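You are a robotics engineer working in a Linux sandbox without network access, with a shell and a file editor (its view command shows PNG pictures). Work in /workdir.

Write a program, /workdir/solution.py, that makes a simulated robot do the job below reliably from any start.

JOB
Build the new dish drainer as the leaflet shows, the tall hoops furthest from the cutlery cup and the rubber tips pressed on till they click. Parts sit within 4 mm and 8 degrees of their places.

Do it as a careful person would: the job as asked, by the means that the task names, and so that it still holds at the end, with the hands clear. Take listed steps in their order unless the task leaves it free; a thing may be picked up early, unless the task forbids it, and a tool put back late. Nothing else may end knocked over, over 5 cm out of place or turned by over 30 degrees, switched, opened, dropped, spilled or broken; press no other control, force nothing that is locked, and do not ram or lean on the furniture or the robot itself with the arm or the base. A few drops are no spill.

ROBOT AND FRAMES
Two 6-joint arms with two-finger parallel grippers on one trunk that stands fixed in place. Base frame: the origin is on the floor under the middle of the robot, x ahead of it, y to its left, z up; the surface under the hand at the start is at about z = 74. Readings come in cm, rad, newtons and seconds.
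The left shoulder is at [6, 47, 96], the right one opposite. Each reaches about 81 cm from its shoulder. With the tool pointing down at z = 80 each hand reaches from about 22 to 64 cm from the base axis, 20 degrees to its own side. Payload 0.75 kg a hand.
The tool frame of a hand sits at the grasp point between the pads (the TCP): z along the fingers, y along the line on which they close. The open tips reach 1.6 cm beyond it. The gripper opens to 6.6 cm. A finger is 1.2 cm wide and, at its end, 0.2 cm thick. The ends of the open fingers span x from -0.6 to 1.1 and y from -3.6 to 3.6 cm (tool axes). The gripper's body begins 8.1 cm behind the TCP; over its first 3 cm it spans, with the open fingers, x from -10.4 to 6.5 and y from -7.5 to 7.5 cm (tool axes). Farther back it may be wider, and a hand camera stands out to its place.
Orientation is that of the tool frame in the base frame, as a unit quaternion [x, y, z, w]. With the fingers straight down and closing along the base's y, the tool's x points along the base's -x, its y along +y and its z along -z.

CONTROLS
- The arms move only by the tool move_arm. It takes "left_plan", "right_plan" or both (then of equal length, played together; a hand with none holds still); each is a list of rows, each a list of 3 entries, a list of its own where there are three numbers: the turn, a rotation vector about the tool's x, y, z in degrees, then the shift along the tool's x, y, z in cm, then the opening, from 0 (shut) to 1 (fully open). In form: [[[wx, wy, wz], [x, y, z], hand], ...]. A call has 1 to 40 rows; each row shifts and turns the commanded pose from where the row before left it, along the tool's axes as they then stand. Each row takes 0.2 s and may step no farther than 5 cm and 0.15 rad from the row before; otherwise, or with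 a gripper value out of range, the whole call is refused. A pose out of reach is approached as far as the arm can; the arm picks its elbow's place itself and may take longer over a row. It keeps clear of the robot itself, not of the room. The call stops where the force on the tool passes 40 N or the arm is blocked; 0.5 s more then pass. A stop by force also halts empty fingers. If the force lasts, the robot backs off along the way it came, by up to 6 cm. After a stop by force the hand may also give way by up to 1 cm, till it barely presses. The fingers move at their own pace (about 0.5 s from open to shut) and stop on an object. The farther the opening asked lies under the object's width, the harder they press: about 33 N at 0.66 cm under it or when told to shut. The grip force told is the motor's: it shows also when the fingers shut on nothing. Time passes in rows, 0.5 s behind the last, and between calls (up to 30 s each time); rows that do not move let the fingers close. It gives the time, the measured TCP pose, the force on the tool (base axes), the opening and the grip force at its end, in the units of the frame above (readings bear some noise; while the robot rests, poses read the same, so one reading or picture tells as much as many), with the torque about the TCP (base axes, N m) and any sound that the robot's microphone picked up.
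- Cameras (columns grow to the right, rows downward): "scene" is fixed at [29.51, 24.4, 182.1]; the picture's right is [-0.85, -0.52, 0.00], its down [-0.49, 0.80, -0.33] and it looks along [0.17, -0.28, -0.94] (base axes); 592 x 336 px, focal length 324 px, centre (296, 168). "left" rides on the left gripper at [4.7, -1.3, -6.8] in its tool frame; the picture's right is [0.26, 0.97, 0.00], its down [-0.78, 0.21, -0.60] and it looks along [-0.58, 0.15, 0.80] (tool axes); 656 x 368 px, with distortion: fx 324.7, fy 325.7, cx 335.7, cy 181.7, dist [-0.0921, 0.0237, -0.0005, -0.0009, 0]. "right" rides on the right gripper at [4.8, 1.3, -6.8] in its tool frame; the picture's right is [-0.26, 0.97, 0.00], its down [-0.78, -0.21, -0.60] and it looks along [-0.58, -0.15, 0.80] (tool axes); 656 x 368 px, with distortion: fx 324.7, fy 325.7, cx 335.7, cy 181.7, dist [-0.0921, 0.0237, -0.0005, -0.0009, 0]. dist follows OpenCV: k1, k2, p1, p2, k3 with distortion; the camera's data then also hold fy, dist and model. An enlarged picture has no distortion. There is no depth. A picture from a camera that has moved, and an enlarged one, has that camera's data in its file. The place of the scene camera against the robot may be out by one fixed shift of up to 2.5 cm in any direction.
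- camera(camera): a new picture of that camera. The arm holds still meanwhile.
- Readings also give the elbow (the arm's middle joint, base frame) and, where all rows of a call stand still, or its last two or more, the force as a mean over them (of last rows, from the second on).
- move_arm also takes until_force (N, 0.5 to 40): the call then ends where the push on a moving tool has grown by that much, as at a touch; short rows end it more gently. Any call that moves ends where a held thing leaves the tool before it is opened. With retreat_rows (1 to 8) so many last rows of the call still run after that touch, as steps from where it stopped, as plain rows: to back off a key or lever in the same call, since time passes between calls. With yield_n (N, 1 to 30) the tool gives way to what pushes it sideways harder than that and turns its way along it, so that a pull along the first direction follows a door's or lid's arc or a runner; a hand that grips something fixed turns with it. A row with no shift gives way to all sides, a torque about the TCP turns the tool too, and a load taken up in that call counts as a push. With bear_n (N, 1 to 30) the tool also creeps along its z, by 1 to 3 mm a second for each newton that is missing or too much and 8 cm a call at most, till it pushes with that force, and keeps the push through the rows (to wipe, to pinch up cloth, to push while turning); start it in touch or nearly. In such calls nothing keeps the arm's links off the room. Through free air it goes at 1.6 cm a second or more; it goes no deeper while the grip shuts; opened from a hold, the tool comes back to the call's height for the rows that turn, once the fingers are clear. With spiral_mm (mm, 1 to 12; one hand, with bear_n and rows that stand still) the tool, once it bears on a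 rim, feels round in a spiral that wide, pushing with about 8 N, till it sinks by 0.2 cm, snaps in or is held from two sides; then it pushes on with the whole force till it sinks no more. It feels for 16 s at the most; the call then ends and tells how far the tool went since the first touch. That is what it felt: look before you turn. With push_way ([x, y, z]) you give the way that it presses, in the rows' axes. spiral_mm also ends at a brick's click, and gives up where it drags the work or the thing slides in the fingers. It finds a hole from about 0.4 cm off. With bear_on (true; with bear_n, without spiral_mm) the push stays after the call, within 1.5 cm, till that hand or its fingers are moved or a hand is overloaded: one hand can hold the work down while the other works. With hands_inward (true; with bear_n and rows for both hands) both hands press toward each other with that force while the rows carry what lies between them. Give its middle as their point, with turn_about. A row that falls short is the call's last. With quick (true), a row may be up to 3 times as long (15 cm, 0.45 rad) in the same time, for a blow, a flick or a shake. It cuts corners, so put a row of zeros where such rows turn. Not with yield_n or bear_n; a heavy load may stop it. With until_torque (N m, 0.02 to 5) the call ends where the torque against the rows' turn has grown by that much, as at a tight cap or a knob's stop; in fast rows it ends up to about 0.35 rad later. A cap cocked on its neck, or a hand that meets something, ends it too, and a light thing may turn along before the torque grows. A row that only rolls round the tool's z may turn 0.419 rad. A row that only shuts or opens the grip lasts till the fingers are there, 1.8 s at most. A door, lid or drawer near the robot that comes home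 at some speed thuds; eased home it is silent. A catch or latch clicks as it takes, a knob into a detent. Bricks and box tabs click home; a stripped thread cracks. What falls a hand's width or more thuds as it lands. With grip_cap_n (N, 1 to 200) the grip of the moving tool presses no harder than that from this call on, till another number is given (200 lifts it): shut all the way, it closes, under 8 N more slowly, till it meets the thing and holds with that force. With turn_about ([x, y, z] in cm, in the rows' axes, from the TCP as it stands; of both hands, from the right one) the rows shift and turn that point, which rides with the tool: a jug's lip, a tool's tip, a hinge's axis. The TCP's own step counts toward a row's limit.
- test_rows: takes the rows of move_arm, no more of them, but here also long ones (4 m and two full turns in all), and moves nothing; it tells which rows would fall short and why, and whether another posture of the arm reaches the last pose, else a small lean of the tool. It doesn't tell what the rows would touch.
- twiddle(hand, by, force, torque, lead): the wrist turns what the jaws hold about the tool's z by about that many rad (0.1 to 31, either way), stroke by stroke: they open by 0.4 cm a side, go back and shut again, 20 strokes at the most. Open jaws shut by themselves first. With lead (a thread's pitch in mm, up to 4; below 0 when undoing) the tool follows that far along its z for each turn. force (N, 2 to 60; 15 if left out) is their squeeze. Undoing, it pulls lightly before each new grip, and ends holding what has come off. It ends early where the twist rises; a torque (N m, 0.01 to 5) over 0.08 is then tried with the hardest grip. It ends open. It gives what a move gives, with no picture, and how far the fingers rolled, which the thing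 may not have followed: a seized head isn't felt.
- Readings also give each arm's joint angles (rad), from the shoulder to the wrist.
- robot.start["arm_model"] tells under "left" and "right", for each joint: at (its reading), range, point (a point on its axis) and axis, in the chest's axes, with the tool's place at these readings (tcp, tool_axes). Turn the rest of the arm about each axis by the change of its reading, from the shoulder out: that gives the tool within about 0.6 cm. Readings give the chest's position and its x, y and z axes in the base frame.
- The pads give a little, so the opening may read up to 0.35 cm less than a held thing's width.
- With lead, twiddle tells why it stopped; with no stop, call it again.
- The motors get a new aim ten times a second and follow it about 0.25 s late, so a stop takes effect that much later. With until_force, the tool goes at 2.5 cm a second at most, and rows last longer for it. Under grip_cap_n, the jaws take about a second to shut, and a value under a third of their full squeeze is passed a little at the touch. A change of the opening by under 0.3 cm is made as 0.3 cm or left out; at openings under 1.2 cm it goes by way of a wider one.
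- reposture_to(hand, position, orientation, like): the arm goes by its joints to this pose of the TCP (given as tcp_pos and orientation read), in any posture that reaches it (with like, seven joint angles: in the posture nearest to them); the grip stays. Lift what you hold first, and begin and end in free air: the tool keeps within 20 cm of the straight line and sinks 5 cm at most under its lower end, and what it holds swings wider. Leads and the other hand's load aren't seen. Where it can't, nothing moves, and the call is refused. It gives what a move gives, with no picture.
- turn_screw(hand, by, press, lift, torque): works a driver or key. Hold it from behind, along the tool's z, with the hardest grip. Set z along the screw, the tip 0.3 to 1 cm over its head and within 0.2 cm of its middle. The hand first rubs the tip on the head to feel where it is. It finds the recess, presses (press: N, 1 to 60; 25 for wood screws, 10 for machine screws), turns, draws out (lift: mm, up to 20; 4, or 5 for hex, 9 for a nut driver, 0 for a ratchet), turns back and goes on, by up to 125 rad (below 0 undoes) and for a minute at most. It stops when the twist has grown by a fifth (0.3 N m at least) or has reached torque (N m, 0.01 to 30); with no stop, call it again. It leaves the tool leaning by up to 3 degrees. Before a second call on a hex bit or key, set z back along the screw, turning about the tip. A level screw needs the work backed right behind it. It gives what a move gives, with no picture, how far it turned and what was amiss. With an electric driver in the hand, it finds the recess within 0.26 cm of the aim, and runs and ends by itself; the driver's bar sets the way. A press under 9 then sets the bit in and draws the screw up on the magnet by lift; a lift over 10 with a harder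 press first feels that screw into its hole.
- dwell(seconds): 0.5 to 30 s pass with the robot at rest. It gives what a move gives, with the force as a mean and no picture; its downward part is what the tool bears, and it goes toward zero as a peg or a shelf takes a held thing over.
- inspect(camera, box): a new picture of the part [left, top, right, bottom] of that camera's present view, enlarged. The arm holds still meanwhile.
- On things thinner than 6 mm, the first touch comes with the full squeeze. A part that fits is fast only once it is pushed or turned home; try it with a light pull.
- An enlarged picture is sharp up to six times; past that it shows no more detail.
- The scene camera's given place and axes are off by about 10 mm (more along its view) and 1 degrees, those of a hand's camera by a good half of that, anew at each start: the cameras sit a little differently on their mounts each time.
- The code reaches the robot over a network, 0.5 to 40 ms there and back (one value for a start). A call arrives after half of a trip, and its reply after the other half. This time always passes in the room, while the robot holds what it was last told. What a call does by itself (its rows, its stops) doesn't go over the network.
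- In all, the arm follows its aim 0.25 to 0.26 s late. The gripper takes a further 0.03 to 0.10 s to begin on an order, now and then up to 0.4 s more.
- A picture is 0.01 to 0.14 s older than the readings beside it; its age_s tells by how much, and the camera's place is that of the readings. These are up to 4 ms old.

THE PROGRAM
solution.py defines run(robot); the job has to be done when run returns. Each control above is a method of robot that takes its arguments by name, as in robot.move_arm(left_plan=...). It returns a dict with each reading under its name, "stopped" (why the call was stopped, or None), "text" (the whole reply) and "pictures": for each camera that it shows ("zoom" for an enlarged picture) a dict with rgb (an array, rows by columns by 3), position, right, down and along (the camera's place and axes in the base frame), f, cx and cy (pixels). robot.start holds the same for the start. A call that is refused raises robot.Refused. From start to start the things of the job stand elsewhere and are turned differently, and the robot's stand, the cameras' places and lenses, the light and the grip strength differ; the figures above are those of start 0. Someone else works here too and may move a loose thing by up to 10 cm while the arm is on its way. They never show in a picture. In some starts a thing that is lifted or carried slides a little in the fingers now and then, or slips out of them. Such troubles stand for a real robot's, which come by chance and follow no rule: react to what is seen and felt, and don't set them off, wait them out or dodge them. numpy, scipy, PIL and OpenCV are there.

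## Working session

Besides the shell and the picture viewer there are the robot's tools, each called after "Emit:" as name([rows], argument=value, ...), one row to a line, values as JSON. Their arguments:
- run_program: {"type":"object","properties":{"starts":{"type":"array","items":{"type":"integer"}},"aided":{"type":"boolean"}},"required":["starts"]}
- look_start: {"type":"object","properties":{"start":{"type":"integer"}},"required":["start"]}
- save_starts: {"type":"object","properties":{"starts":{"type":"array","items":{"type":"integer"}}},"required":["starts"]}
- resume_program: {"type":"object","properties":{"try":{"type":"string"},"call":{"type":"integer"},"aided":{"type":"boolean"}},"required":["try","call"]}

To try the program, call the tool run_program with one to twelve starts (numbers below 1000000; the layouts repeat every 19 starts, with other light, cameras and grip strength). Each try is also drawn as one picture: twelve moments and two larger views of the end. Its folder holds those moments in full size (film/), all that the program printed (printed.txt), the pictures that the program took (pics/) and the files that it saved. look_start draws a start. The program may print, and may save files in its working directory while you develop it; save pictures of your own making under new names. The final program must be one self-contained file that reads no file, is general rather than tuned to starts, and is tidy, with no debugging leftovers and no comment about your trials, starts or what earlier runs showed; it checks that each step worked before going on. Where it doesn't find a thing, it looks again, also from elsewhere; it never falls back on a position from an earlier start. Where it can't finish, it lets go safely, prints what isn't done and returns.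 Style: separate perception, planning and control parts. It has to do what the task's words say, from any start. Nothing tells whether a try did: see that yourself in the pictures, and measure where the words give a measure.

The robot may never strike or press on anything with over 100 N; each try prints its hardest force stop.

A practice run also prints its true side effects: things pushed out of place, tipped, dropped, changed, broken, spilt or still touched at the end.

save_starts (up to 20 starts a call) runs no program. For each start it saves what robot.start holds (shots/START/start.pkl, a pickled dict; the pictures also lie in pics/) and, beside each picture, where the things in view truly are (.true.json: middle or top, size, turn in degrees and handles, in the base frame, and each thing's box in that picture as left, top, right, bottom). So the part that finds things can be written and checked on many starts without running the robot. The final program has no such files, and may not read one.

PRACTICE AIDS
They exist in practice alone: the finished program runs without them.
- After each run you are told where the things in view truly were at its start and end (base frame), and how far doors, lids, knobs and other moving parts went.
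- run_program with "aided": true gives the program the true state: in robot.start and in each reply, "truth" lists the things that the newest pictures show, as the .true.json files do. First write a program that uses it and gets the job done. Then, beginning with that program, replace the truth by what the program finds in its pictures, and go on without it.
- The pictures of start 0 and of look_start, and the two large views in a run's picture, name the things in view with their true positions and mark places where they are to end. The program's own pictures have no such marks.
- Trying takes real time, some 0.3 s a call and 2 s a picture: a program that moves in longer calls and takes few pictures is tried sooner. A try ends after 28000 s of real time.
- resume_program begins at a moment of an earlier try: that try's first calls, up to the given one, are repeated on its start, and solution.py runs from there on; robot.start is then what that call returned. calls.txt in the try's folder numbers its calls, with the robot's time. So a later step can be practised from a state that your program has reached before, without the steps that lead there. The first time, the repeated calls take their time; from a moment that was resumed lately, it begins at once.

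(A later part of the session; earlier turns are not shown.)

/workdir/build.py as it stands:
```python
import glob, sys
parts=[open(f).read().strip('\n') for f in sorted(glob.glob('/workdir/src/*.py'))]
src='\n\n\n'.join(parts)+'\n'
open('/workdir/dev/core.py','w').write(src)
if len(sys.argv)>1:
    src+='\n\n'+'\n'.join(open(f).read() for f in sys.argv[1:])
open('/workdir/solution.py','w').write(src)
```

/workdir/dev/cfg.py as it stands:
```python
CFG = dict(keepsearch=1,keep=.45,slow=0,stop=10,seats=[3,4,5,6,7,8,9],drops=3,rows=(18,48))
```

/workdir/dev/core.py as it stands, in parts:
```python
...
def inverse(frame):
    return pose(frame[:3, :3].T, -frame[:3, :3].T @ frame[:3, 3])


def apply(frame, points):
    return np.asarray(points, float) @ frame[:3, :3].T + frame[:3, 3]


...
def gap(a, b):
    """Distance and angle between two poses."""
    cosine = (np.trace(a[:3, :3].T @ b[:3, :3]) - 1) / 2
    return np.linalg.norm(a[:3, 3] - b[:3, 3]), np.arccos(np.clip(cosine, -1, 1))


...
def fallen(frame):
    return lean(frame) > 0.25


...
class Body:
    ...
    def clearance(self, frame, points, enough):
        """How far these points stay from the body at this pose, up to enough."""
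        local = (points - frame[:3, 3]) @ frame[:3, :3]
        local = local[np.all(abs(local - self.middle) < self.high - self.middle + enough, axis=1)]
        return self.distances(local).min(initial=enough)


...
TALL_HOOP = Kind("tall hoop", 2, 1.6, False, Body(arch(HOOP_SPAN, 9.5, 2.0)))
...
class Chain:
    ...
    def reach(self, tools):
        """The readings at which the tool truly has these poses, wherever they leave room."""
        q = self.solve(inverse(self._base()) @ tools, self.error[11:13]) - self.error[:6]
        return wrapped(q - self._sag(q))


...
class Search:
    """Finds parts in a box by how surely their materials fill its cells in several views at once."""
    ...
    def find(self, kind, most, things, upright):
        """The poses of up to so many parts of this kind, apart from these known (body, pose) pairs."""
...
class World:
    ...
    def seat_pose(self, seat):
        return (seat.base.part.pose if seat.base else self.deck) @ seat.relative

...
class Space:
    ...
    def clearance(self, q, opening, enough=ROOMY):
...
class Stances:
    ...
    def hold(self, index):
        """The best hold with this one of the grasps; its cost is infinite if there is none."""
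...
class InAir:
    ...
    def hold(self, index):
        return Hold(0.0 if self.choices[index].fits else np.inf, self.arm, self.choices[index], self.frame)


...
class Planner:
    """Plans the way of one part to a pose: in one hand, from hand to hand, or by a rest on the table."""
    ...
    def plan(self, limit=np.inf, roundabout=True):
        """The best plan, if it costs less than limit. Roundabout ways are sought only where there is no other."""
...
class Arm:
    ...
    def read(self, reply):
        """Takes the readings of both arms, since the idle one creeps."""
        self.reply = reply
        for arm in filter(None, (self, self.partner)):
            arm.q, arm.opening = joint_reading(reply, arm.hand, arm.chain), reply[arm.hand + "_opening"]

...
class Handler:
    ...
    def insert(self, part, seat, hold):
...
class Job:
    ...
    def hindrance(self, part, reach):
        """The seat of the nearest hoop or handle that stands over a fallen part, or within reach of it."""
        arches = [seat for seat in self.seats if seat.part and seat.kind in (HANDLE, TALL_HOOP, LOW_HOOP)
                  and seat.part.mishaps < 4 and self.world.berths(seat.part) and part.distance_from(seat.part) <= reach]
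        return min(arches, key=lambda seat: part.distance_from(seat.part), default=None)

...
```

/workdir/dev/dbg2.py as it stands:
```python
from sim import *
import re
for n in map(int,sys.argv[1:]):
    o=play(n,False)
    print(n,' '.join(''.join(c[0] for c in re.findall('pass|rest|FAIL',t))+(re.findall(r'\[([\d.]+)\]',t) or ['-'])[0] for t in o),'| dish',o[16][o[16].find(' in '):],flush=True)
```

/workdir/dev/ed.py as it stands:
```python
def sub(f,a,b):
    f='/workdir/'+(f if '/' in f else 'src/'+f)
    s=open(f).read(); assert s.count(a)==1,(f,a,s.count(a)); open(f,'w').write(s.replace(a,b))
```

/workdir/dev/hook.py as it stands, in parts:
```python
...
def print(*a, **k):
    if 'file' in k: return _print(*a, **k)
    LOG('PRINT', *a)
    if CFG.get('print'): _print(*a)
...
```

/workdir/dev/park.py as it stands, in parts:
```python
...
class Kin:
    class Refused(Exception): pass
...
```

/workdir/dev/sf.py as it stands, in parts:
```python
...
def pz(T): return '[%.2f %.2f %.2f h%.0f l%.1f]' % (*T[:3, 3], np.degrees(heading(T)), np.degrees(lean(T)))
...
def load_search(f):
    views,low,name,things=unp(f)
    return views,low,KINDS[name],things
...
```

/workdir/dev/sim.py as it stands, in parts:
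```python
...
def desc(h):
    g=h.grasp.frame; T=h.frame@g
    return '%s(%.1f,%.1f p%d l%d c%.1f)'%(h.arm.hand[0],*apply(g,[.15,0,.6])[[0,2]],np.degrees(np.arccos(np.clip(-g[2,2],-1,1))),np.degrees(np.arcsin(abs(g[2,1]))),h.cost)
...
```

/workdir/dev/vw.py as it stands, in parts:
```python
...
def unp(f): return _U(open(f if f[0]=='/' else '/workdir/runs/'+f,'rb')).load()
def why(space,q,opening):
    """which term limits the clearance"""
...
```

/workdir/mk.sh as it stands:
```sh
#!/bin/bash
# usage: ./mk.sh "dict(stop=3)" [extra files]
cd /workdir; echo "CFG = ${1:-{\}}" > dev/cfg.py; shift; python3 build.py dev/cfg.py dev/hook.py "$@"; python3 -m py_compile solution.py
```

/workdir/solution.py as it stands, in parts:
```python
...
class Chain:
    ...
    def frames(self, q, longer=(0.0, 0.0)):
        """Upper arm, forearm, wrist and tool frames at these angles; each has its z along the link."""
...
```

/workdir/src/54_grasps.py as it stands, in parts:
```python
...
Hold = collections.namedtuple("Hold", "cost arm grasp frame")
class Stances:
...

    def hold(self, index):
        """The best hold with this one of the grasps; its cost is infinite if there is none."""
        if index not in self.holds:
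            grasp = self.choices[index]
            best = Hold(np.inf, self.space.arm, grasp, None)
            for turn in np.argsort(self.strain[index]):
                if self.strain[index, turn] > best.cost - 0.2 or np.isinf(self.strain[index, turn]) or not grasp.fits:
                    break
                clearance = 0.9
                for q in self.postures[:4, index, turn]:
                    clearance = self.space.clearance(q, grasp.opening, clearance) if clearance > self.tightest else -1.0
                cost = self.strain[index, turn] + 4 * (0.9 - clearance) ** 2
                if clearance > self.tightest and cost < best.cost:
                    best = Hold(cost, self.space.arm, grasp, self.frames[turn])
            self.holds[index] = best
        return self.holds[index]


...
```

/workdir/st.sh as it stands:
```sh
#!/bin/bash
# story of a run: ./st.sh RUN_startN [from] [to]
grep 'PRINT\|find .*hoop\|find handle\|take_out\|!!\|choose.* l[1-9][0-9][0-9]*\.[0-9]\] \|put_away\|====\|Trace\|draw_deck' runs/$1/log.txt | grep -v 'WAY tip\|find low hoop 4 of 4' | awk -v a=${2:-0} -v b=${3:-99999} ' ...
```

```bash
cd /workdir && ./st.sh 063_start127 820 1400 | cut -c1-150 | head -30; python3 - <<'EOF'
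import sys; sys.path.insert(0,'dev')
from sf import *
job=unp('063_start127/state/09_945.pkl'); w=job.world
part=[p for p in w.parts if fallen(p.pose)][0]; print(pz(part.pose), 'deck',pz(w.deck),'leaflet',pz(w.leaflet))
L=inverse(w.deck)@part.pose
print('ends',apply(L,np.array([[4.5,0,0],[-4.5,0,0],[2.5,0,6],[-2.5,0,6]])))
seat=job.seats[9]
pl=Planner(w,part,w.seat_pose(seat))
for h,st in pl.starts.items():
    us=np.nonzero(np.isfinite(st.least))[0]
    ok=[i for i in us if np.isfinite(st.hold(i).cost)]
    print(h,len(st.choices),len(us),len(ok))
    res=[]
    for i in us:
        t=st.strain[i].argmin(); g=st.choices[i]
        if g.fits:
            cs=[st.space.clearance(q,g.opening) for q in st.postures[:4,i,t]]; k=int(np.argmin(cs))
            res.append((min(cs),k,apply(g.frame,[.15,0,.6]).round(1),why(st.space,st.postures[k,i,t],g.opening)))
    for r in sorted(res,key=lambda r:-r[0])[:6]: print('   ',r)
EOF
```

```text
 823 1654 find low hoop 0 of 1 071_find
 836 1689 find low hoop 1 of 1 [58.53 6.94 77.47 h-90 l123.5] 072_find
 888 1796 ==== seat 8 low hoop real 1300
 945 1890 ==== seat 9 low hoop real 1380
 945 1890 low hoop[58.53 6.94 77.47 h-90 l123.5] noplan 
 945 1890 PRINT no way was found to bring the low hoop to its place.
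 951 1909 low hoop[58.44 6.91 77.57 h-89 l122.9] noplan 
 951 1909 PRINT no way was found to bring the low hoop to its place.
 956 1930 low hoop[58.46 6.93 77.62 h-89 l123.3] noplan 
 956 1930 PRINT no way was found to bring the low hoop to its place.
 960 1939 low hoop[58.40 6.93 77.55 h-89 l122.8] noplan 
 960 1939 PRINT no way was found to bring the low hoop to its place.
 965 1955 low hoop[58.41 6.93 77.60 h-90 l122.9] noplan 
 965 1955 PRINT no way was found to bring the low hoop to its place.
 969 1970 low hoop[58.36 6.89 77.65 h-89 l122.6] noplan 
 969 1970 PRINT no way was found to bring the low hoop to its place.
 973 1980 low hoop[58.40 6.95 77.63 h-90 l123.0] noplan 
 973 1980 PRINT no way was found to bring the low hoop to its place.
 979 2009 low hoop[58.39 6.91 77.60 h-89 l122.6] noplan 
 979 2009 PRINT no way was found to bring the low hoop to its place.
 984 2030 low hoop[58.43 6.91 77.57 h-89 l122.9] noplan 
 984 2030 PRINT no way was found to bring the low hoop to its place.
 988 2039 low hoop[58.42 6.93 77.59 h-89 l123.0] noplan 
 988 2039 PRINT no way was found to bring the low hoop to its place.
 993 2059 low hoop[58.42 6.91 77.59 h-89 l122.8] noplan 
 993 2059 PRINT no way was found to bring the low hoop to its place.
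 996 2067 low hoop[58.42 6.90 77.59 h-89 l122.8] noplan 
 996 2067 PRINT no way was found to bring the low hoop to its place.
1001 2084 low hoop[58.43 6.89 77.53 h-89 l122.7] noplan 
1001 2084 PRINT no way was found to bring the low hoop to its place.
[58.53 6.94 77.47 h-90 l123.5] deck [48.67 1.56 73.98 h-89 l0.0] leaflet [48.67 1.58 73.98 h-89 l0.0]
ends [[-0.75  9.89  3.49]
 [-9.75  9.96  3.48]
 [-2.71 14.91  0.18]
 [-7.71 14.95  0.17]]
left 1236 13 0
    (np.float64(-0.17993543133093226), 0, array([4.8, 0.5, 2. ]), {'link3_thing16/20': -1.36, 'link3_thing2/20': -0.4, 'solid3_3': -0.18})
    (np.float64(-0.6881690102578197), 0, array([4.9, 0.4, 3. ]), {'link3_thing16/20': -1.81, 'solid3_3': -0.69, 'link3_thing2/20': -0.59})
    (np.float64(-0.7925528710208031), 0, array([4.8, 0.5, 0.7]), {'link3_thing16/20': -0.79, 'link4_thing18/20': 0.02, 'link3_thing2/20': 0.17})
    (np.float64(-1.1166136197986969), 0, array([4.8, 0.5, 3. ]), {'link3_thing16/20': -1.53, 'solid3_3': -1.12, 'link3_thing2/20': -0.68})
    (np.float64(-1.2299769140683603), 0, array([ 4.1, -0.4,  0.7]), {'link3_thing3/20': -1.23, 'link4_thing18/20': 0.06, 'link3_thing18/20': 0.91})
    (np.float64(-1.2382438969445944), 0, array([4.9, 0.4, 0.7]), {'link3_thing16/20': -1.24, 'link3_thing0/20': -0.55, 'link4_thing18/20': -0.27})
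right 1236 0 0
```

```bash
cd /workdir && (cd dev && timeout 280 python3 dbg2.py 1 6 7 9 15 3 > /tmp/p_before.txt 2>&1); python3 - <<'EOF'
import sys; sys.path.insert(0,'dev')
from ed import sub
sub('src/54_grasps.py','''                for q in self.postures[:4, index, turn]:
                    clearance = self.space.clearance(q, grasp.opening, clearance) if clearance > self.tightest else -1.0
''','''                for stop, opening in [(0, grasp.opening), (0, grasp.width), *((k, grasp.opening) for k in (1, 2, 3))]:
                    if clearance > self.tightest:
                        clearance = self.space.clearance(self.postures[stop, index, turn], opening, clearance)
''')
EOF
python3 build.py; (cd dev && timeout 280 python3 dbg2.py 1 6 7 9 15 3 > /tmp/p_after.txt 2>&1); cat /tmp/p_before.txt | cut -c1-220; echo; cat /tmp/p_after.txt | cut -c1-220
```

```text
Traceback (most recent call last):
  File "/workdir/dev/dbg2.py", line 4, in <module>
    o=play(n,False)
  File "/workdir/dev/sim.py", line 28, in play
    job=layout(n); w=job.world; out=[]
  File "/workdir/dev/sim.py", line 12, in layout
    t=list(t.values()); job=Job(Fake(n)); w=job.world; w.surveyed=True
                            ~~~^^^^^^^^^
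  File "/workdir/dev/core.py", line 2450, in __init__
    self.failures = (Trouble, robot.Refused, ValueError)
                              ^^^^^^^^^^^^^
AttributeError: 'Fake' object has no attribute 'Refused'

Traceback (most recent call last):
  File "/workdir/dev/dbg2.py", line 4, in <module>
    o=play(n,False)
  File "/workdir/dev/sim.py", line 28, in play
    job=layout(n); w=job.world; out=[]
  File "/workdir/dev/sim.py", line 12, in layout
    t=list(t.values()); job=Job(Fake(n)); w=job.world; w.surveyed=True
                            ~~~^^^^^^^^^
  File "/workdir/dev/core.py", line 2451, in __init__
    self.failures = (Trouble, robot.Refused, ValueError)
                              ^^^^^^^^^^^^^
AttributeError: 'Fake' object has no attribute 'Refused'
```

```bash
cd /workdir && cat dev/sim.py; cat build.py
```

```text
"""offline planning check on the true layouts"""
import sys,pickle,json,glob,time; sys.path.insert(0,'/workdir/dev')
from core import *
np.set_printoptions(precision=2,suppress=True,linewidth=200)
class Fake:
    def __init__(s,n): s.start=pickle.load(open(f'/workdir/shots/{n}/start.pkl','rb'))
def layout(n):
    t={}
    for f in glob.glob(f'/workdir/shots/{n}/pics/*.true.json'):
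        d=json.load(open(f)); d=d if isinstance(d,list) else d['things']
        for o in d: t[(o['name'],tuple(o['centre']))]=o
    t=list(t.values()); job=Job(Fake(n)); w=job.world; w.surveyed=True
    P=lambda o,z,dy=0: pose(rot_z(np.radians(o['yaw']+dy)),[*o['centre'][:2],z])
    w.deck=w.leaflet=P([o for o in t if 'deck' in o['name']][0],74)
    hs=[o for o in t if 'handle' in o['name']]
    for h in hs:
        F=P(h,74.4,90)
        for k,kind in enumerate([HANDLE,LOW_HOOP,TALL_HOOP,LOW_HOOP,TALL_HOOP]): w.parts.append(Part(w,kind,F@pose(None,[0,4.3*k,0])))
    F=P([o for o in t if 'cup' in o['name']][0],74.4,90)
    for kind,x,y,a in [(CUP,0,0,0),(DISH,-3.1,-12,0),(DIVIDER,5.5,-12,90)]+[(POST,12.3,2-5.5*k,0) for k in range(3)]+[(TIP,-11.6,2-5.5*k,0) for k in range(3)]:
        w.parts.append(Part(w,kind,F@pose(rot_z(np.radians(a)),[x,y,0])))
    for a in w.arms.values(): a.q=a.chain.reach(pose(axes(-Z,Y),[30,-40*SIDE[a.hand],108]))
    return job
def desc(h):
    g=h.grasp.frame; T=h.frame@g
    return '%s(%.1f,%.1f p%d l%d c%.1f)'%(h.arm.hand[0],*apply(g,[.15,0,.6])[[0,2]],np.degrees(np.arccos(np.clip(-g[2,2],-1,1))),np.degrees(np.arcsin(abs(g[2,1]))),h.cost)
def play(n,verbose=True):
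    job=layout(n); w=job.world; out=[]
    for seat in job.seats:
        t=time.time(); txt=''
        for k in range(6):
            try: part,plan=job.choose(seat)
            except Trouble: txt+=' FAIL'; part=[p for p in w.parts if p.kind is seat.kind and not p.placed][0]; plan=None
            if plan is None or (part.holder and plan.way=='insert'):
                if plan: txt+=' in '+desc(plan.second)
                part.pass_to(None,seat=seat); part.pose=w.seat_pose(seat); seat.part=part; break
            if not part.holder:
                txt+=' [%.1f] pick '%plan.cost+desc(plan.first); h=plan.first; part.pose=h.frame
            elif plan.way=='rest':
                txt+=' rest'; part.pass_to(None); part.pose=plan.second.frame; continue
            else: h=plan.second; txt+=' pass'; part.pose=h.frame
            part.pass_to(None); h.arm.q=h.arm.chain.exact(h.frame@h.grasp.frame,h.arm.chain.reach(h.frame@h.grasp.frame)); part.pass_to(h.arm,h.grasp)
        out.append(txt)
        if verbose or 'FAIL' in txt: print(n,seat.kind.name,txt,'%.1fs'%(time.time()-t),flush=True)
    return out
if __name__=='__main__':
    for n in map(int,sys.argv[1:]): play(n)
import glob, sys
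parts=[open(f).read().strip('\n') for f in sorted(glob.glob('/workdir/src/*.py'))]
src='\n\n\n'.join(parts)+'\n'
open('/workdir/dev/core.py','w').write(src)
if len(sys.argv)>1:
    src+='\n\n'+'\n'.join(open(f).read() for f in sys.argv[1:])
open('/workdir/solution.py','w').write(src)
```

```bash
cd /workdir && python3 - <<'EOF'
s=open('dev/sim.py').read()
s=s.replace("class Fake:\n","class Fake:\n    class Refused(Exception): pass\n")
s=s.replace("if plan is None or (part.holder","if plan is not None and not plan.way: txt+=' FAIL'; plan=None\n            if plan is None or (part.holder")
s=s.replace("h.arm.chain.exact(h.frame@h.grasp.frame,h.arm.chain.reach(h.frame@h.grasp.frame))","h.arm.chain.reach(h.frame@h.grasp.frame)")
open('dev/sim.py','w').write(s)
EOF
mkdir -p /tmp/old && cat src_bak_063/*.py > /tmp/old/core.py && sed 's#/workdir/dev#/tmp/old#' dev/sim.py > /tmp/old/sim.py && cp dev/dbg2.py /tmp/old/ && ( (cd /tmp/old && timeout 560 python3 dbg2.py 1 6 7 9 15 3 11 > /tmp/p_before.txt 2>&1) & (cd dev && timeout 560 python3 dbg2.py 1 6 7 9 15 3 11 > /tmp/p_after.txt 2>&1); wait ); cat /tmp/p_before.txt | cut -c1-220; echo; cat /tmp/p_after.txt | cut -c1-220
```

```text
1 sponge dish  FAIL 2.1s
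1 0.0 p2.4 0.0 0.6 0.7 1.0 3.0 1.2 2.3 2.4 p4.4 p4.3 1.3 r4.6 r4.2 1.0 F- 0.0 0.2 | dish L
6 0.0 p2.4 0.0 0.6 0.6 0.7 2.6 1.0 1.7 2.3 1.6 p4.2 0.4 r4.1 r3.9 0.9 3.1 - 0.0 | dish  in r(3.3,2.4 p30 l0 c1.8)
7 0.0 p2.2 0.0 0.4 0.4 0.5 1.5 0.5 0.6 1.2 p4.0 p4.1 0.7 1.6 r3.8 0.9 3.1 0.0 0.1 | dish  in r(3.3,2.4 p30 l0 c1.8)
9 0.6 p2.6 0.5 1.8 p2.7 p2.7 p3.3 p2.7 p2.7 p2.7 0.2 0.8 0.1 0.5 0.7 0.4 2.1 - 0.0 | dish  in r(3.3,2.5 p4 l0 c1.0)
15 post  FAIL 6.9s
15 sponge dish  FAIL 1.4s
15 0.0 p2.3 0.0 0.6 0.6 0.7 2.4 1.2 1.4 2.5 F- p4.6 0.9 r4.8 r4.2 0.9 F- 0.0 0.2 | dish L
3 0.0 p2.2 0.0 0.4 0.4 0.6 2.0 0.7 1.2 1.6 0.2 0.7 0.0 0.5 0.9 0.4 1.7 - 0.0 | dish  in r(-1.8,2.5 p0 l0 c0.6)
11 0.0 p2.4 0.0 0.4 0.6 0.6 2.2 0.9 1.6 2.2 1.4 p3.5 0.4 1.5 r3.9 0.7 2.8 - 0.0 | dish  in r(3.3,2.5 p15 l0 c1.6)

1 sponge dish  FAIL 2.1s
1 0.0 p2.4 0.0 0.6 0.7 1.0 3.0 1.2 2.3 2.4 p4.4 p4.3 1.3 r6.1 r5.6 2.4 F- 0.0 0.2 | dish L
6 0.0 p2.4 0.0 0.6 0.6 0.7 2.6 1.0 1.7 2.3 1.6 p4.2 0.4 r5.6 r5.0 2.3 3.2 - 0.0 | dish  in r(3.3,2.4 p30 l0 c1.8)
7 0.0 p2.2 0.0 0.4 0.4 0.5 1.5 0.5 0.6 1.2 p4.0 p4.1 0.7 3.0 r4.6 2.3 3.2 0.0 0.1 | dish  in r(3.3,2.4 p30 l0 c1.9)
9 0.6 p2.6 0.5 1.8 p2.7 p2.7 p3.3 p2.7 p2.7 p2.7 0.2 0.8 0.1 1.8 2.1 1.4 2.1 - 0.0 | dish  in r(3.3,2.5 p4 l0 c1.0)
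15 post  FAIL 5.9s
15 sponge dish  FAIL 1.5s
15 0.0 p2.3 0.0 0.6 0.6 0.7 2.4 1.2 1.4 2.5 F- p4.6 0.9 r6.2 r5.6 2.4 F- 0.0 0.2 | dish L
3 0.0 p2.2 0.0 0.4 0.4 0.6 2.0 0.7 1.2 1.6 0.2 0.7 0.0 1.8 2.0 1.2 1.7 - 0.0 | dish  in r(-1.8,2.5 p0 l0 c0.6)
11 0.0 p2.4 0.0 0.4 0.6 0.6 2.2 0.9 1.6 2.2 1.4 p3.5 0.4 2.9 r5.0 2.1 2.8 - 0.0 | dish  in r(3.3,2.5 p15 l0 c1.6)
```

```bash
cd /workdir && cp src_bak_063/54_grasps.py src/54_grasps.py && python3 - <<'EOF'
import sys; sys.path.insert(0,'dev')
from ed import sub
sub('src/54_grasps.py','''                if clearance > self.tightest and cost < best.cost:
                    best = Hold(cost, self.space.arm, grasp, self.frames[turn])
''','''                if clearance > self.tightest and cost < best.cost and self._alone(grasp, self.postures[0, index, turn]):
                    best = Hold(cost, self.space.arm, grasp, self.frames[turn])
''')
sub('src/54_grasps.py','''    def hold(self, index):
        """The best hold with this one''','''    def _alone(self, grasp, q):
        """Whether the jaws shut on a slender part without catching another one."""
        return grasp.kind.stands or self.space.clearance(q, grasp.width, 0.2) > min(self.tightest, 0.05)

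    def hold(self, index):
        """The best hold with this one''')
EOF
python3 build.py; awk 'length>120' solution.py; (cd dev && timeout 560 python3 dbg2.py 1 6 7 9 15 3 11 > /tmp/p_after.txt 2>&1); diff <(grep -v "s$" /tmp/p_before.txt) <(grep -v "s$" /tmp/p_after.txt) && echo same
```

```text
same
```

```bash
cd /workdir && ls runs/063_start120/state | tr '\n' ' '; grep -n "025_find" -A8 runs/063_start120/log.txt | cut -c1-190; python3 - <<'EOF'
import sys,glob; sys.path.insert(0,'dev')
from sf import *
from sim import desc
f=sorted(glob.glob('/workdir/runs/063_start120/state/04_*'))[0]
job=unp(f); w=job.world
views,low,kind,things=load_search('063_start120/search_025.pkl')
r=Search(views,low,low+[26,26,14],low[2]).find(kind,1,things,False)
loose=[p for p in w.parts if p.kind is TALL_HOOP and not p.placed]
known=[T for b,T in things if b is TALL_HOOP.body]
part=max(loose,key=lambda p:min(gap(p.pose,T)[0] for T in known)); part.pose=r[0]
pl=Planner(w,part,w.seat_pose(job.seats[4])).plan()
print(pz(part.pose),pl.cost,pl.way and (desc(pl.first),pl.way,desc(pl.second)), job.hindrance(part,0), job.hindrance(part,4))
EOF
```

```text
00_103.pkl 01_152.pkl 02_222.pkl 03_276.pkl 03_395.pkl 04_323.pkl 04_611.pkl 138: 357  724     find tall hoop 1 of 1 [49.62 6.44 75.04 h-177 l17.6] 025_find
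139- 357  724  = choose seat tall hoop -> tall hoop[49.62 6.44 75.04 h-177 l17.6] plan 2.6 l(2.5,0.1,9.8 p33 l14 c0.6) insert l(2.5,0.1,9.8 p33 l14 c1.0) 
140- 357  724  > take_out seat tall hoop
141- 357  724   > pick tall hoop[49.52 9.62 75.42 h-177 l2.9] l(0.1,0.0,9.3 p14 l0 c0.6)
142- 361  736    = glance tall hoop[49.52 9.62 75.42 h3 l2.9] -> False fit q0.47 n30 v1 d0.258 step [ 0.1 -0.1 -0.1] [-0.01  0.02 -0.  ] 026_glance
143- 366  744     = measure left ->  fit q0.86 n271 v2 d0.050 step [-2.2 -1.4 -0.5] [ 0.09 -0.15 -0.43] 027_measure
144- 366  744    = at_rest tall hoop[49.42 9.58 75.46 h3 l3.2] ->  
145- 370  749    = settle 0.10 -> 0.09 
146- 371  751    = settle 0.12 -> 0.06 
[49.59 6.84 76.46 h-177 l18.3] 6.429118806462365 ('r(4.9,1.7 p50 l0 c2.0)', 'pass', 'l(-2.4,9.9 p14 l0 c0.9)') <core.Seat object at 0x7f6cbd0c6c40> <core.Seat object at 0x7f6cbd0c6c40>
```

```bash
cd /workdir && ./mk.sh "dict(keepsearch=1,keep=.45,slow=1,print=1)" && tail -3 solution.py
```

```text
        LOG(traceback.format_exc()); _print(traceback.format_exc()[-300:])
    pickle.dump(_L.get('moves'), open('moves.pkl', 'wb'))
    import resource; LOG('END real %.0f cpu %.0f mb %.0f' % (time.time() - _L['t0'], time.process_time(), resource.getrusage(0).ru_maxrss / 1024))
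```

Emit:
run_program(starts=[205,210,197,199,196,185,187,188])

```text
start 205: the program ran to its end; ended at 1175 s after 510 calls; force stops 0; side effects: none; picture: runs/064_start205/film.png
truly, at the start (base frame, cm): drainer deck middle [56.6, 1.1, 75.5], turned -91.0 degrees; tall plate hoop middle [61.2, 42.0, 79.3], turned -88.0 degrees; tall plate hoop middle [46.2, 32.8, 79.3], turned -88.0 degrees; tall plate hoop middle [61.6, 33.4, 79.3], turned -88.0 degrees; tall plate hoop middle [45.8, 41.4, 79.3], turned -88.0 degrees; low saucer hoop middle [61.4, 37.7, 77.6], turned -88.0 degrees; low saucer hoop middle [46.3, 28.5, 77.6], turned -88.0 degrees; low saucer hoop middle [61.7, 29.1, 77.6], turned -88.0 degrees; low saucer hoop middle [46.0, 37.1, 77.6], turned -88.0 degrees; beech drainer handle middle [61.9, 24.8, 77.4], turned -88.0 degrees; beech drainer handle middle [46.5, 24.2, 77.4], turned -88.0 degrees; beech glass post middle [69.0, -25.2, 80.4], turned -96.0 degrees; beech glass post middle [68.4, -30.7, 80.4], turned -96.0 degrees; beech glass post middle [67.9, -36.2, 80.4], turned -96.0 degrees; black cutlery cup middle [56.6, -25.9, 78.4], turned -96.0 degrees; teal cutlery divider middle [60.8, -38.4, 79.3], turned -96.0 degrees
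truly, at the end (base frame, cm): drainer deck middle [56.6, 1.1, 75.5], turned -91.0 degrees; tall plate hoop middle [52.8, 8.3, 80.3], turned -91.0 degrees; tall plate hoop middle [52.8, 11.1, 80.3], turned -91.0 degrees; tall plate hoop middle [74.1, 21.8, 75.0], turned 155.0 degrees; tall plate hoop middle [52.9, 13.5, 80.3], turned -91.0 degrees; low saucer hoop middle [61.4, 37.7, 77.6], turned -88.0 degrees; low saucer hoop middle [46.3, 28.5, 77.6], turned -88.0 degrees; low saucer hoop middle [61.7, 29.1, 77.6], turned -88.0 degrees; low saucer hoop middle [46.0, 37.1, 77.6], turned -88.0 degrees; beech drainer handle middle [56.3, -14.9, 78.4], turned 89.0 degrees; beech drainer handle middle [57.0, 17.0, 78.4], turned -91.0 degrees; beech glass post middle [69.0, -25.2, 80.4], turned -96.0 degrees; beech glass post middle [68.4, -30.7, 80.4], turned -96.0 degrees; beech glass post middle [67.9, -36.2, 80.4], turned -96.0 degrees; black cutlery cup middle [56.6, -25.9, 78.4], turned -96.0 degrees; teal cutlery divider middle [60.8, -38.4, 79.3], turned -96.0 degrees
Looking again, as the tall hoop has slid in the fingers.
Looking again, as the left arm was stopped: stopped in row 5 (left hand): the held thing left the tool; the commanded pose is now the measured one.
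Looking again, as no way was found to bring the tall hoop to its place.
Looking again, as no way was found to bring the tall hoop to its place.
Looking again, as no way was found to bring the tall hoop to its place.
Looking again, as no way was found to bring the tall hoop to its place.
Looking again, as no way was found to bring the tall hoop to its place.
Looking again, as no way was found to bring the tall hoop to its place.
Looking again, as no way was found to bring the tall hoop to its place.
Looking again, as no way was found to bring the tall hoop to its place.
Looking again, as no way was found to bring the tall hoop to its place.
Looking again, as no way was found to bring the tall hoop to its place.
Looking again, as no way was found to bring the tall hoop to its place.
Looking again, as no way was found to bring the tall hoop to its place.
Looking again, as no way was found to bring the tall hoop to its place.
Looking again, as no way was found to bring the tall hoop to its place.
Looking again, as no way was found to bring the tall hoop to its place.
Looking again, as no way was found to bring the tall hoop to its place.
Looking again, as no way was found to bring the tall hoop to its place.
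Looking again, as no way was found to bring the tall hoop to its place.
Gave up: the tall hoop would not go in. Not put in: tall hoop (1), low hoop (4), post (3), tip (3), sponge dish (1), cup (1), divider (1)

start 210: the program ran to its end; ended at 2511 s after 1185 calls; force stops 0; side effects: none; picture: runs/064_start210/film.png
truly, at the start (base frame, cm): drainer deck middle [56.7, 0.9, 75.5], turned -87.0 degrees; tall plate hoop middle [62.3, 42.8, 79.3], turned -95.0 degrees; tall plate hoop middle [46.2, 35.6, 79.3], turned -95.0 degrees; tall plate hoop middle [61.6, 34.3, 79.3], turned -95.0 degrees; tall plate hoop middle [47.0, 44.2, 79.3], turned -95.0 degrees; low saucer hoop middle [61.9, 38.6, 77.6], turned -95.0 degrees; low saucer hoop middle [45.8, 31.4, 77.6], turned -95.0 degrees; low saucer hoop middle [61.2, 30.0, 77.6], turned -95.0 degrees; low saucer hoop middle [46.6, 39.9, 77.6], turned -95.0 degrees; beech drainer handle middle [60.8, 25.7, 77.4], turned -95.0 degrees; beech drainer handle middle [45.5, 27.1, 77.4], turned -95.0 degrees; beech glass post middle [64.6, -24.5, 80.4], turned -90.0 degrees; beech glass post middle [64.6, -30.0, 80.4], turned -90.0 degrees; beech glass post middle [64.6, -35.5, 80.4], turned -90.0 degrees; black cutlery cup middle [52.3, -26.4, 78.4], turned -90.0 degrees; teal cutlery divider middle [57.7, -38.5, 79.3], turned -90.0 degrees
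truly, at the end (base frame, cm): drainer deck middle [56.8, 0.9, 75.5], turned -87.0 degrees; tall plate hoop middle [52.6, 5.1, 80.3], turned -87.0 degrees; tall plate hoop middle [52.1, 13.4, 80.3], turned 93.0 degrees; tall plate hoop middle [52.4, 7.9, 80.3], turned -87.0 degrees; tall plate hoop middle [52.3, 10.3, 80.3], turned -87.0 degrees; low saucer hoop middle [53.1, -5.0, 78.6], turned -87.0 degrees; low saucer hoop middle [52.7, 2.8, 78.6], turned 93.0 degrees; low saucer hoop middle [52.9, -2.4, 78.6], turned -87.0 degrees; low saucer hoop middle [52.8, 0.2, 78.6], turned 93.0 degrees; beech drainer handle middle [57.6, -15.0, 78.4], turned 93.0 degrees; beech drainer handle middle [56.0, 16.8, 78.4], turned 93.0 degrees; beech glass post middle [65.2, -2.7, 81.4], turned -39.0 degrees; beech glass post middle [64.4, 12.3, 81.4], turned -56.0 degrees; beech glass post middle [64.8, 4.8, 81.4], turned -59.0 degrees; black cutlery cup middle [52.3, -26.4, 78.4], turned -90.0 degrees; teal cutlery divider middle [57.7, -38.5, 79.3], turned -90.0 degrees
Looking again, as the low hoop has slid in the fingers.
Looking again, as the low hoop has slid in the fingers.
Looking again, as the post did not go in.
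Looking again, as the tip is not where it was.
Looking again, as the deck cannot be reached.
Looking again, as the deck cannot be reached.
Looking again, as the deck cannot be reached.
Looking again, as no way was found to bring the sponge dish to its place.
Looking again, as the deck cannot be reached.
Looking again, as the deck cannot be reached.
Looking again, as the deck cannot be reached.
Looking again, as no way was found to bring the sponge dish to its place.
Looking again, as the deck cannot be reached.
Looking again, as the deck cannot be reached.
Looking again, as the deck cannot be reached.
Looking again, as no way was found to bring the sponge dish to its place.
Looking again, as the deck cannot be reached.
Looking again, as the deck cannot be reached.
Looking again, as the deck cannot be reached.
Looking again, as no way was found to bring the sponge dish to its place.
Looking again, as the deck cannot be reached.
Looking again, as the deck cannot be reached.
Looking again, as the deck cannot be reached.
Looking again, as no way was found to bring the sponge dish to its place.
Gave up: the sponge dish would not go in. Not put in: sponge dish (1), cup (1), divider (1)

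start 197: the program ran to its end; ended at 2493 s after 1258 calls; force stops 0; side effects: none; picture: runs/064_start197/film.png
truly, at the start (base frame, cm): drainer deck middle [52.5, 5.1, 75.5], turned -91.0 degrees; tall plate hoop middle [55.8, 50.2, 79.3], turned -88.0 degrees; tall plate hoop middle [40.8, 41.0, 79.3], turned -88.0 degrees; tall plate hoop middle [56.2, 41.6, 79.3], turned -88.0 degrees; tall plate hoop middle [40.5, 49.6, 79.3], turned -88.0 degrees; low saucer hoop middle [56.0, 45.9, 77.6], turned -88.0 degrees; low saucer hoop middle [41.0, 36.7, 77.6], turned -88.0 degrees; low saucer hoop middle [56.4, 37.3, 77.6], turned -88.0 degrees; low saucer hoop middle [40.6, 45.3, 77.6], turned -88.0 degrees; beech drainer handle middle [56.5, 33.0, 77.4], turned -88.0 degrees; beech drainer handle middle [41.1, 32.4, 77.4], turned -88.0 degrees; beech glass post middle [62.7, -19.0, 80.4], turned -92.0 degrees; beech glass post middle [62.5, -24.5, 80.4], turned -92.0 degrees; beech glass post middle [62.4, -29.9, 80.4], turned -92.0 degrees; black cutlery cup middle [50.3, -20.6, 78.4], turned -92.0 degrees; teal cutlery divider middle [55.5, -32.8, 79.3], turned -92.0 degrees
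truly, at the end (base frame, cm): drainer deck middle [52.5, 5.1, 75.5], turned -91.0 degrees; tall plate hoop middle [48.6, 12.3, 80.3], turned -91.0 degrees; tall plate hoop middle [48.7, 15.1, 80.3], turned 89.0 degrees; tall plate hoop middle [48.6, 9.9, 80.3], turned -91.0 degrees; tall plate hoop middle [48.8, 17.7, 80.3], turned -91.0 degrees; low saucer hoop middle [48.5, 2.1, 78.6], turned 89.0 degrees; low saucer hoop middle [48.5, 4.7, 78.6], turned 89.0 degrees; low saucer hoop middle [48.4, -0.5, 78.6], turned -91.0 degrees; low saucer hoop middle [48.5, 7.3, 78.6], turned 89.0 degrees; beech drainer handle middle [52.2, -10.9, 78.4], turned 89.0 degrees; beech drainer handle middle [52.8, 21.1, 78.4], turned -91.0 degrees; beech glass post middle [61.0, 15.9, 81.4], turned 31.0 degrees; beech glass post middle [60.6, 1.0, 81.4], turned -2.0 degrees; beech glass post middle [60.8, 8.5, 81.4], turned -29.0 degrees; black cutlery cup middle [47.7, -5.8, 79.4], turned -91.0 degrees; teal cutlery divider middle [47.7, -5.8, 80.7], turned 89.0 degrees
Looking again, as the tip is not where it was.
Looking again, as the deck cannot be reached.
Looking again, as the deck cannot be reached.
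Looking again, as the deck cannot be reached.
The drainer is built.

start 199: the program ran to its end; ended at 2485 s after 1279 calls; force stops 1, the hardest at 49 N; side effects: none; picture: runs/064_start199/film.png
truly, at the start (base frame, cm): drainer deck middle [53.5, -14.5, 75.5], turned -87.0 degrees; tall plate hoop middle [59.5, 28.4, 79.3], turned -91.0 degrees; tall plate hoop middle [43.9, 20.2, 79.3], turned -91.0 degrees; tall plate hoop middle [59.3, 19.8, 79.3], turned -91.0 degrees; tall plate hoop middle [44.1, 28.8, 79.3], turned -91.0 degrees; low saucer hoop middle [59.4, 24.1, 77.6], turned -91.0 degrees; low saucer hoop middle [43.8, 15.9, 77.6], turned -91.0 degrees; low saucer hoop middle [59.2, 15.5, 77.6], turned -91.0 degrees; low saucer hoop middle [44.0, 24.5, 77.6], turned -91.0 degrees; beech drainer handle middle [59.1, 11.2, 77.4], turned -91.0 degrees; beech drainer handle middle [43.7, 11.6, 77.4], turned -91.0 degrees; beech glass post middle [62.1, -38.8, 80.4], turned -90.0 degrees; beech glass post middle [62.1, -44.3, 80.4], turned -90.0 degrees; beech glass post middle [62.1, -49.8, 80.4], turned -90.0 degrees; black cutlery cup middle [49.8, -40.8, 78.4], turned -90.0 degrees; teal cutlery divider middle [55.3, -52.8, 79.3], turned -90.0 degrees
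truly, at the end (base frame, cm): drainer deck middle [53.5, -14.5, 75.5], turned -87.0 degrees; tall plate hoop middle [49.2, -10.1, 80.3], turned 94.0 degrees; tall plate hoop middle [48.8, -2.3, 80.3], turned 93.0 degrees; tall plate hoop middle [49.0, -7.2, 80.3], turned 93.0 degrees; tall plate hoop middle [48.9, -4.6, 80.3], turned -87.0 degrees; low saucer hoop middle [49.8, -20.5, 78.6], turned 93.0 degrees; low saucer hoop middle [49.3, -12.7, 78.6], turned 93.0 degrees; low saucer hoop middle [49.7, -17.9, 78.6], turned 93.0 degrees; low saucer hoop middle [49.5, -15.3, 78.6], turned 93.0 degrees; beech drainer handle middle [54.4, -30.5, 78.4], turned 93.0 degrees; beech drainer handle middle [52.5, 1.4, 78.4], turned -87.0 degrees; beech glass post middle [61.5, -10.6, 81.4], turned -72.0 degrees; beech glass post middle [61.0, -3.1, 81.4], turned 3.0 degrees; beech glass post middle [61.9, -18.0, 81.4], turned -55.0 degrees; black cutlery cup middle [49.6, -25.8, 79.4], turned -86.0 degrees; teal cutlery divider middle [49.6, -25.8, 80.7], turned -86.0 degrees
Looking again, as the right arm was stopped: stopped in row 30 (right hand): the force on the tool passed its limit at 49 N (the readings are from after the stop); the commanded pose is now the measured one.
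Looking again, as the cup is not where it was.
The drainer is built.

start 196: the program ran to its end; ended at 2607 s after 1309 calls; force stops 0; side effects: none; picture: runs/064_start196/film.png
truly, at the start (base frame, cm): drainer deck middle [53.8, 0.2, 75.5], turned -87.0 degrees; tall plate hoop middle [56.3, 43.1, 79.3], turned -84.0 degrees; tall plate hoop middle [41.9, 32.9, 79.3], turned -84.0 degrees; tall plate hoop middle [57.2, 34.5, 79.3], turned -84.0 degrees; tall plate hoop middle [41.0, 41.5, 79.3], turned -84.0 degrees; low saucer hoop middle [56.7, 38.8, 77.6], turned -84.0 degrees; low saucer hoop middle [42.3, 28.6, 77.6], turned -84.0 degrees; low saucer hoop middle [57.6, 30.3, 77.6], turned -84.0 degrees; low saucer hoop middle [41.4, 37.2, 77.6], turned -84.0 degrees; beech drainer handle middle [58.1, 26.0, 77.4], turned -84.0 degrees; beech drainer handle middle [42.8, 24.4, 77.4], turned -84.0 degrees; beech glass post middle [62.1, -23.8, 80.4], turned -90.0 degrees; beech glass post middle [62.1, -29.3, 80.4], turned -90.0 degrees; beech glass post middle [62.1, -34.8, 80.4], turned -90.0 degrees; black cutlery cup middle [49.8, -25.8, 78.4], turned -90.0 degrees; teal cutlery divider middle [55.3, -37.8, 79.3], turned -90.0 degrees
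truly, at the end (base frame, cm): drainer deck middle [53.8, 0.2, 75.5], turned -87.0 degrees; tall plate hoop middle [49.4, 7.2, 80.3], turned -87.0 degrees; tall plate hoop middle [49.3, 9.6, 80.3], turned 93.0 degrees; tall plate hoop middle [49.5, 4.6, 80.3], turned -87.0 degrees; tall plate hoop middle [49.1, 12.2, 80.3], turned 93.0 degrees; low saucer hoop middle [50.0, -3.2, 78.6], turned -87.0 degrees; low saucer hoop middle [49.8, -0.5, 78.6], turned 93.0 degrees; low saucer hoop middle [50.1, -5.7, 78.6], turned -87.0 degrees; low saucer hoop middle [49.7, 1.9, 78.6], turned -87.0 degrees; beech drainer handle middle [54.7, -15.8, 78.4], turned 93.0 degrees; beech drainer handle middle [52.9, 16.1, 78.4], turned 93.0 degrees; beech glass post middle [61.4, 11.5, 81.4], turned -75.0 degrees; beech glass post middle [62.2, -3.4, 81.4], turned -5.0 degrees; beech glass post middle [61.8, 4.1, 81.4], turned -130.0 degrees; black cutlery cup middle [49.8, -11.1, 79.4], turned 93.0 degrees; teal cutlery divider middle [49.8, -11.1, 80.7], turned -87.0 degrees
Looking again, as the tip is not where it was.
Looking again, as the deck cannot be reached.
Looking again, as the deck cannot be reached.
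Looking again, as the deck cannot be reached.
Looking again, as the divider did not go in.
The drainer is built.

start 185: the program ran to its end; ended at 2541 s after 1243 calls; force stops 0; side effects: none; picture: runs/064_start185/film.png
truly, at the start (base frame, cm): drainer deck middle [53.6, -3.8, 75.5], turned -83.0 degrees; tall plate hoop middle [59.8, 38.1, 79.3], turned -89.0 degrees; tall plate hoop middle [44.6, 29.2, 79.3], turned -89.0 degrees; tall plate hoop middle [60.0, 29.5, 79.3], turned -89.0 degrees; tall plate hoop middle [44.4, 37.7, 79.3], turned -89.0 degrees; low saucer hoop middle [59.9, 33.8, 77.6], turned -89.0 degrees; low saucer hoop middle [44.7, 24.9, 77.6], turned -89.0 degrees; low saucer hoop middle [60.1, 25.2, 77.6], turned -89.0 degrees; low saucer hoop middle [44.5, 33.4, 77.6], turned -89.0 degrees; beech drainer handle middle [60.2, 20.9, 77.4], turned -89.0 degrees; beech drainer handle middle [44.8, 20.6, 77.4], turned -89.0 degrees; beech glass post middle [62.1, -28.8, 80.4], turned -90.0 degrees; beech glass post middle [62.1, -34.3, 80.4], turned -90.0 degrees; beech glass post middle [62.1, -39.8, 80.4], turned -90.0 degrees; black cutlery cup middle [49.8, -30.8, 78.4], turned -90.0 degrees; teal cutlery divider middle [55.3, -42.8, 79.3], turned -90.0 degrees
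truly, at the end (base frame, cm): drainer deck middle [53.5, -3.8, 75.5], turned -83.0 degrees; tall plate hoop middle [48.7, 2.9, 80.3], turned -83.0 degrees; tall plate hoop middle [48.3, 5.5, 80.3], turned 97.0 degrees; tall plate hoop middle [49.0, 0.3, 80.3], turned -83.0 degrees; tall plate hoop middle [48.0, 8.1, 80.3], turned 97.0 degrees; low saucer hoop middle [49.9, -7.4, 78.6], turned 97.0 degrees; low saucer hoop middle [49.6, -4.8, 78.6], turned 97.0 degrees; low saucer hoop middle [50.3, -10.0, 78.6], turned 97.0 degrees; low saucer hoop middle [49.3, -2.2, 78.6], turned 97.0 degrees; beech drainer handle middle [55.5, -19.7, 78.4], turned 97.0 degrees; beech drainer handle middle [51.6, 12.0, 78.4], turned 97.0 degrees; beech glass post middle [61.3, 0.6, 81.4], turned -10.0 degrees; beech glass post middle [62.1, -6.8, 81.4], turned -1.0 degrees; beech glass post middle [60.3, 8.0, 81.4], turned -22.0 degrees; black cutlery cup middle [50.4, -15.2, 79.4], turned -83.0 degrees; teal cutlery divider middle [50.4, -15.3, 80.7], turned -83.0 degrees
Looking again, as the tall hoop has slid in the fingers.
Looking again, as the low hoop has slid in the fingers.
The drainer is built.

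start 187: the program ran to its end; ended at 2516 s after 1233 calls; force stops 0; side effects: none; picture: runs/064_start187/film.png
truly, at the start (base frame, cm): drainer deck middle [52.2, -9.1, 75.5], turned -96.0 degrees; tall plate hoop middle [58.4, 32.3, 79.3], turned -89.0 degrees; tall plate hoop middle [43.1, 23.5, 79.3], turned -89.0 degrees; tall plate hoop middle [58.5, 23.7, 79.3], turned -89.0 degrees; tall plate hoop middle [43.0, 32.1, 79.3], turned -89.0 degrees; low saucer hoop middle [58.5, 28.0, 77.6], turned -89.0 degrees; low saucer hoop middle [43.2, 19.2, 77.6], turned -89.0 degrees; low saucer hoop middle [58.6, 19.4, 77.6], turned -89.0 degrees; low saucer hoop middle [43.1, 27.8, 77.6], turned -89.0 degrees; beech drainer handle middle [58.6, 15.1, 77.4], turned -89.0 degrees; beech drainer handle middle [43.2, 14.9, 77.4], turned -89.0 degrees; beech glass post middle [64.1, -34.8, 80.4], turned -92.0 degrees; beech glass post middle [63.9, -40.3, 80.4], turned -92.0 degrees; beech glass post middle [63.8, -45.8, 80.4], turned -92.0 degrees; black cutlery cup middle [51.7, -36.5, 78.4], turned -92.0 degrees; teal cutlery divider middle [56.9, -48.6, 79.3], turned -92.0 degrees
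truly, at the end (base frame, cm): drainer deck middle [52.2, -9.1, 75.5], turned -96.0 degrees; tall plate hoop middle [49.0, -1.4, 80.3], turned -96.0 degrees; tall plate hoop middle [49.3, 1.2, 80.3], turned 84.0 degrees; tall plate hoop middle [48.7, -4.0, 80.3], turned -96.0 degrees; tall plate hoop middle [49.6, 3.5, 80.3], turned 84.0 degrees; low saucer hoop middle [47.9, -11.8, 78.6], turned 84.0 degrees; low saucer hoop middle [48.1, -9.2, 78.6], turned -97.0 degrees; low saucer hoop middle [47.6, -14.4, 78.6], turned 84.0 degrees; low saucer hoop middle [48.5, -6.6, 78.6], turned 84.0 degrees; beech drainer handle middle [50.5, -25.0, 78.4], turned 84.0 degrees; beech drainer handle middle [53.9, 6.8, 78.4], turned -96.0 degrees; beech glass post middle [59.9, -14.0, 81.4], turned -98.0 degrees; beech glass post middle [61.6, 0.9, 81.4], turned -21.0 degrees; beech glass post middle [60.8, -6.5, 81.4], turned -84.0 degrees; black cutlery cup middle [46.6, -19.6, 79.4], turned -97.0 degrees; teal cutlery divider middle [46.6, -19.5, 80.7], turned -97.0 degrees
Looking again, as the low hoop has slid in the fingers.
Looking again, as the tip did not go in.
Looking again, as the tip is not where it was.
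The drainer is built.

start 188: the program ran to its end; ended at 2329 s after 1194 calls; force stops 0; side effects: none; picture: runs/064_start188/film.png
truly, at the start (base frame, cm): drainer deck middle [41.4, -8.7, 75.5], turned -93.0 degrees; tall plate hoop middle [49.3, 34.0, 79.3], turned -96.0 degrees; tall plate hoop middle [33.1, 27.2, 79.3], turned -96.0 degrees; tall plate hoop middle [48.4, 25.5, 79.3], turned -96.0 degrees; tall plate hoop middle [34.0, 35.7, 79.3], turned -96.0 degrees; low saucer hoop middle [32.6, 22.9, 77.6], turned -96.0 degrees; low saucer hoop middle [47.9, 21.2, 77.6], turned -96.0 degrees; low saucer hoop middle [33.5, 31.5, 77.6], turned -96.0 degrees; beech drainer handle middle [47.4, 16.9, 77.4], turned -96.0 degrees; beech drainer handle middle [32.1, 18.7, 77.4], turned -96.0 degrees; beech glass post middle [51.5, -32.6, 80.4], turned -86.0 degrees; beech glass post middle [51.9, -38.1, 80.4], turned -86.0 degrees; beech glass post middle [52.2, -43.6, 80.4], turned -86.0 degrees; black cutlery cup middle [39.4, -35.4, 78.4], turned -86.0 degrees; teal cutlery divider middle [45.6, -47.0, 79.3], turned -86.0 degrees; black sponge dish middle [36.7, -47.6, 75.7], turned -86.0 degrees
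truly, at the end (base frame, cm): drainer deck middle [41.4, -8.7, 75.5], turned -93.0 degrees; tall plate hoop middle [37.6, -4.1, 80.3], turned 87.0 degrees; tall plate hoop middle [38.0, 4.0, 80.3], turned -93.0 degrees; tall plate hoop middle [37.8, -1.2, 80.3], turned -93.0 degrees; tall plate hoop middle [37.9, 1.1, 80.3], turned 87.0 degrees; low saucer hoop middle [37.1, -14.1, 78.6], turned -93.0 degrees; low saucer hoop middle [37.5, -6.4, 78.6], turned 87.0 degrees; low saucer hoop middle [37.3, -11.6, 78.6], turned -93.0 degrees; low saucer hoop middle [37.4, -9.1, 78.6], turned 87.0 degrees; beech drainer handle middle [40.6, -24.7, 78.4], turned -93.0 degrees; beech drainer handle middle [42.2, 7.2, 78.4], turned 87.0 degrees; beech glass post middle [49.8, -5.6, 81.4], turned -95.0 degrees; beech glass post middle [50.1, 1.9, 81.4], turned -109.0 degrees; beech glass post middle [49.4, -13.0, 81.4], turned 42.0 degrees; black cutlery cup middle [36.4, -19.5, 79.4], turned 87.0 degrees; teal cutlery divider middle [36.3, -19.5, 80.7], turned -93.0 degrees
Looking again, as the tall hoop did not go in.
Looking again, as the low hoop did not go in.
The drainer is built.
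```

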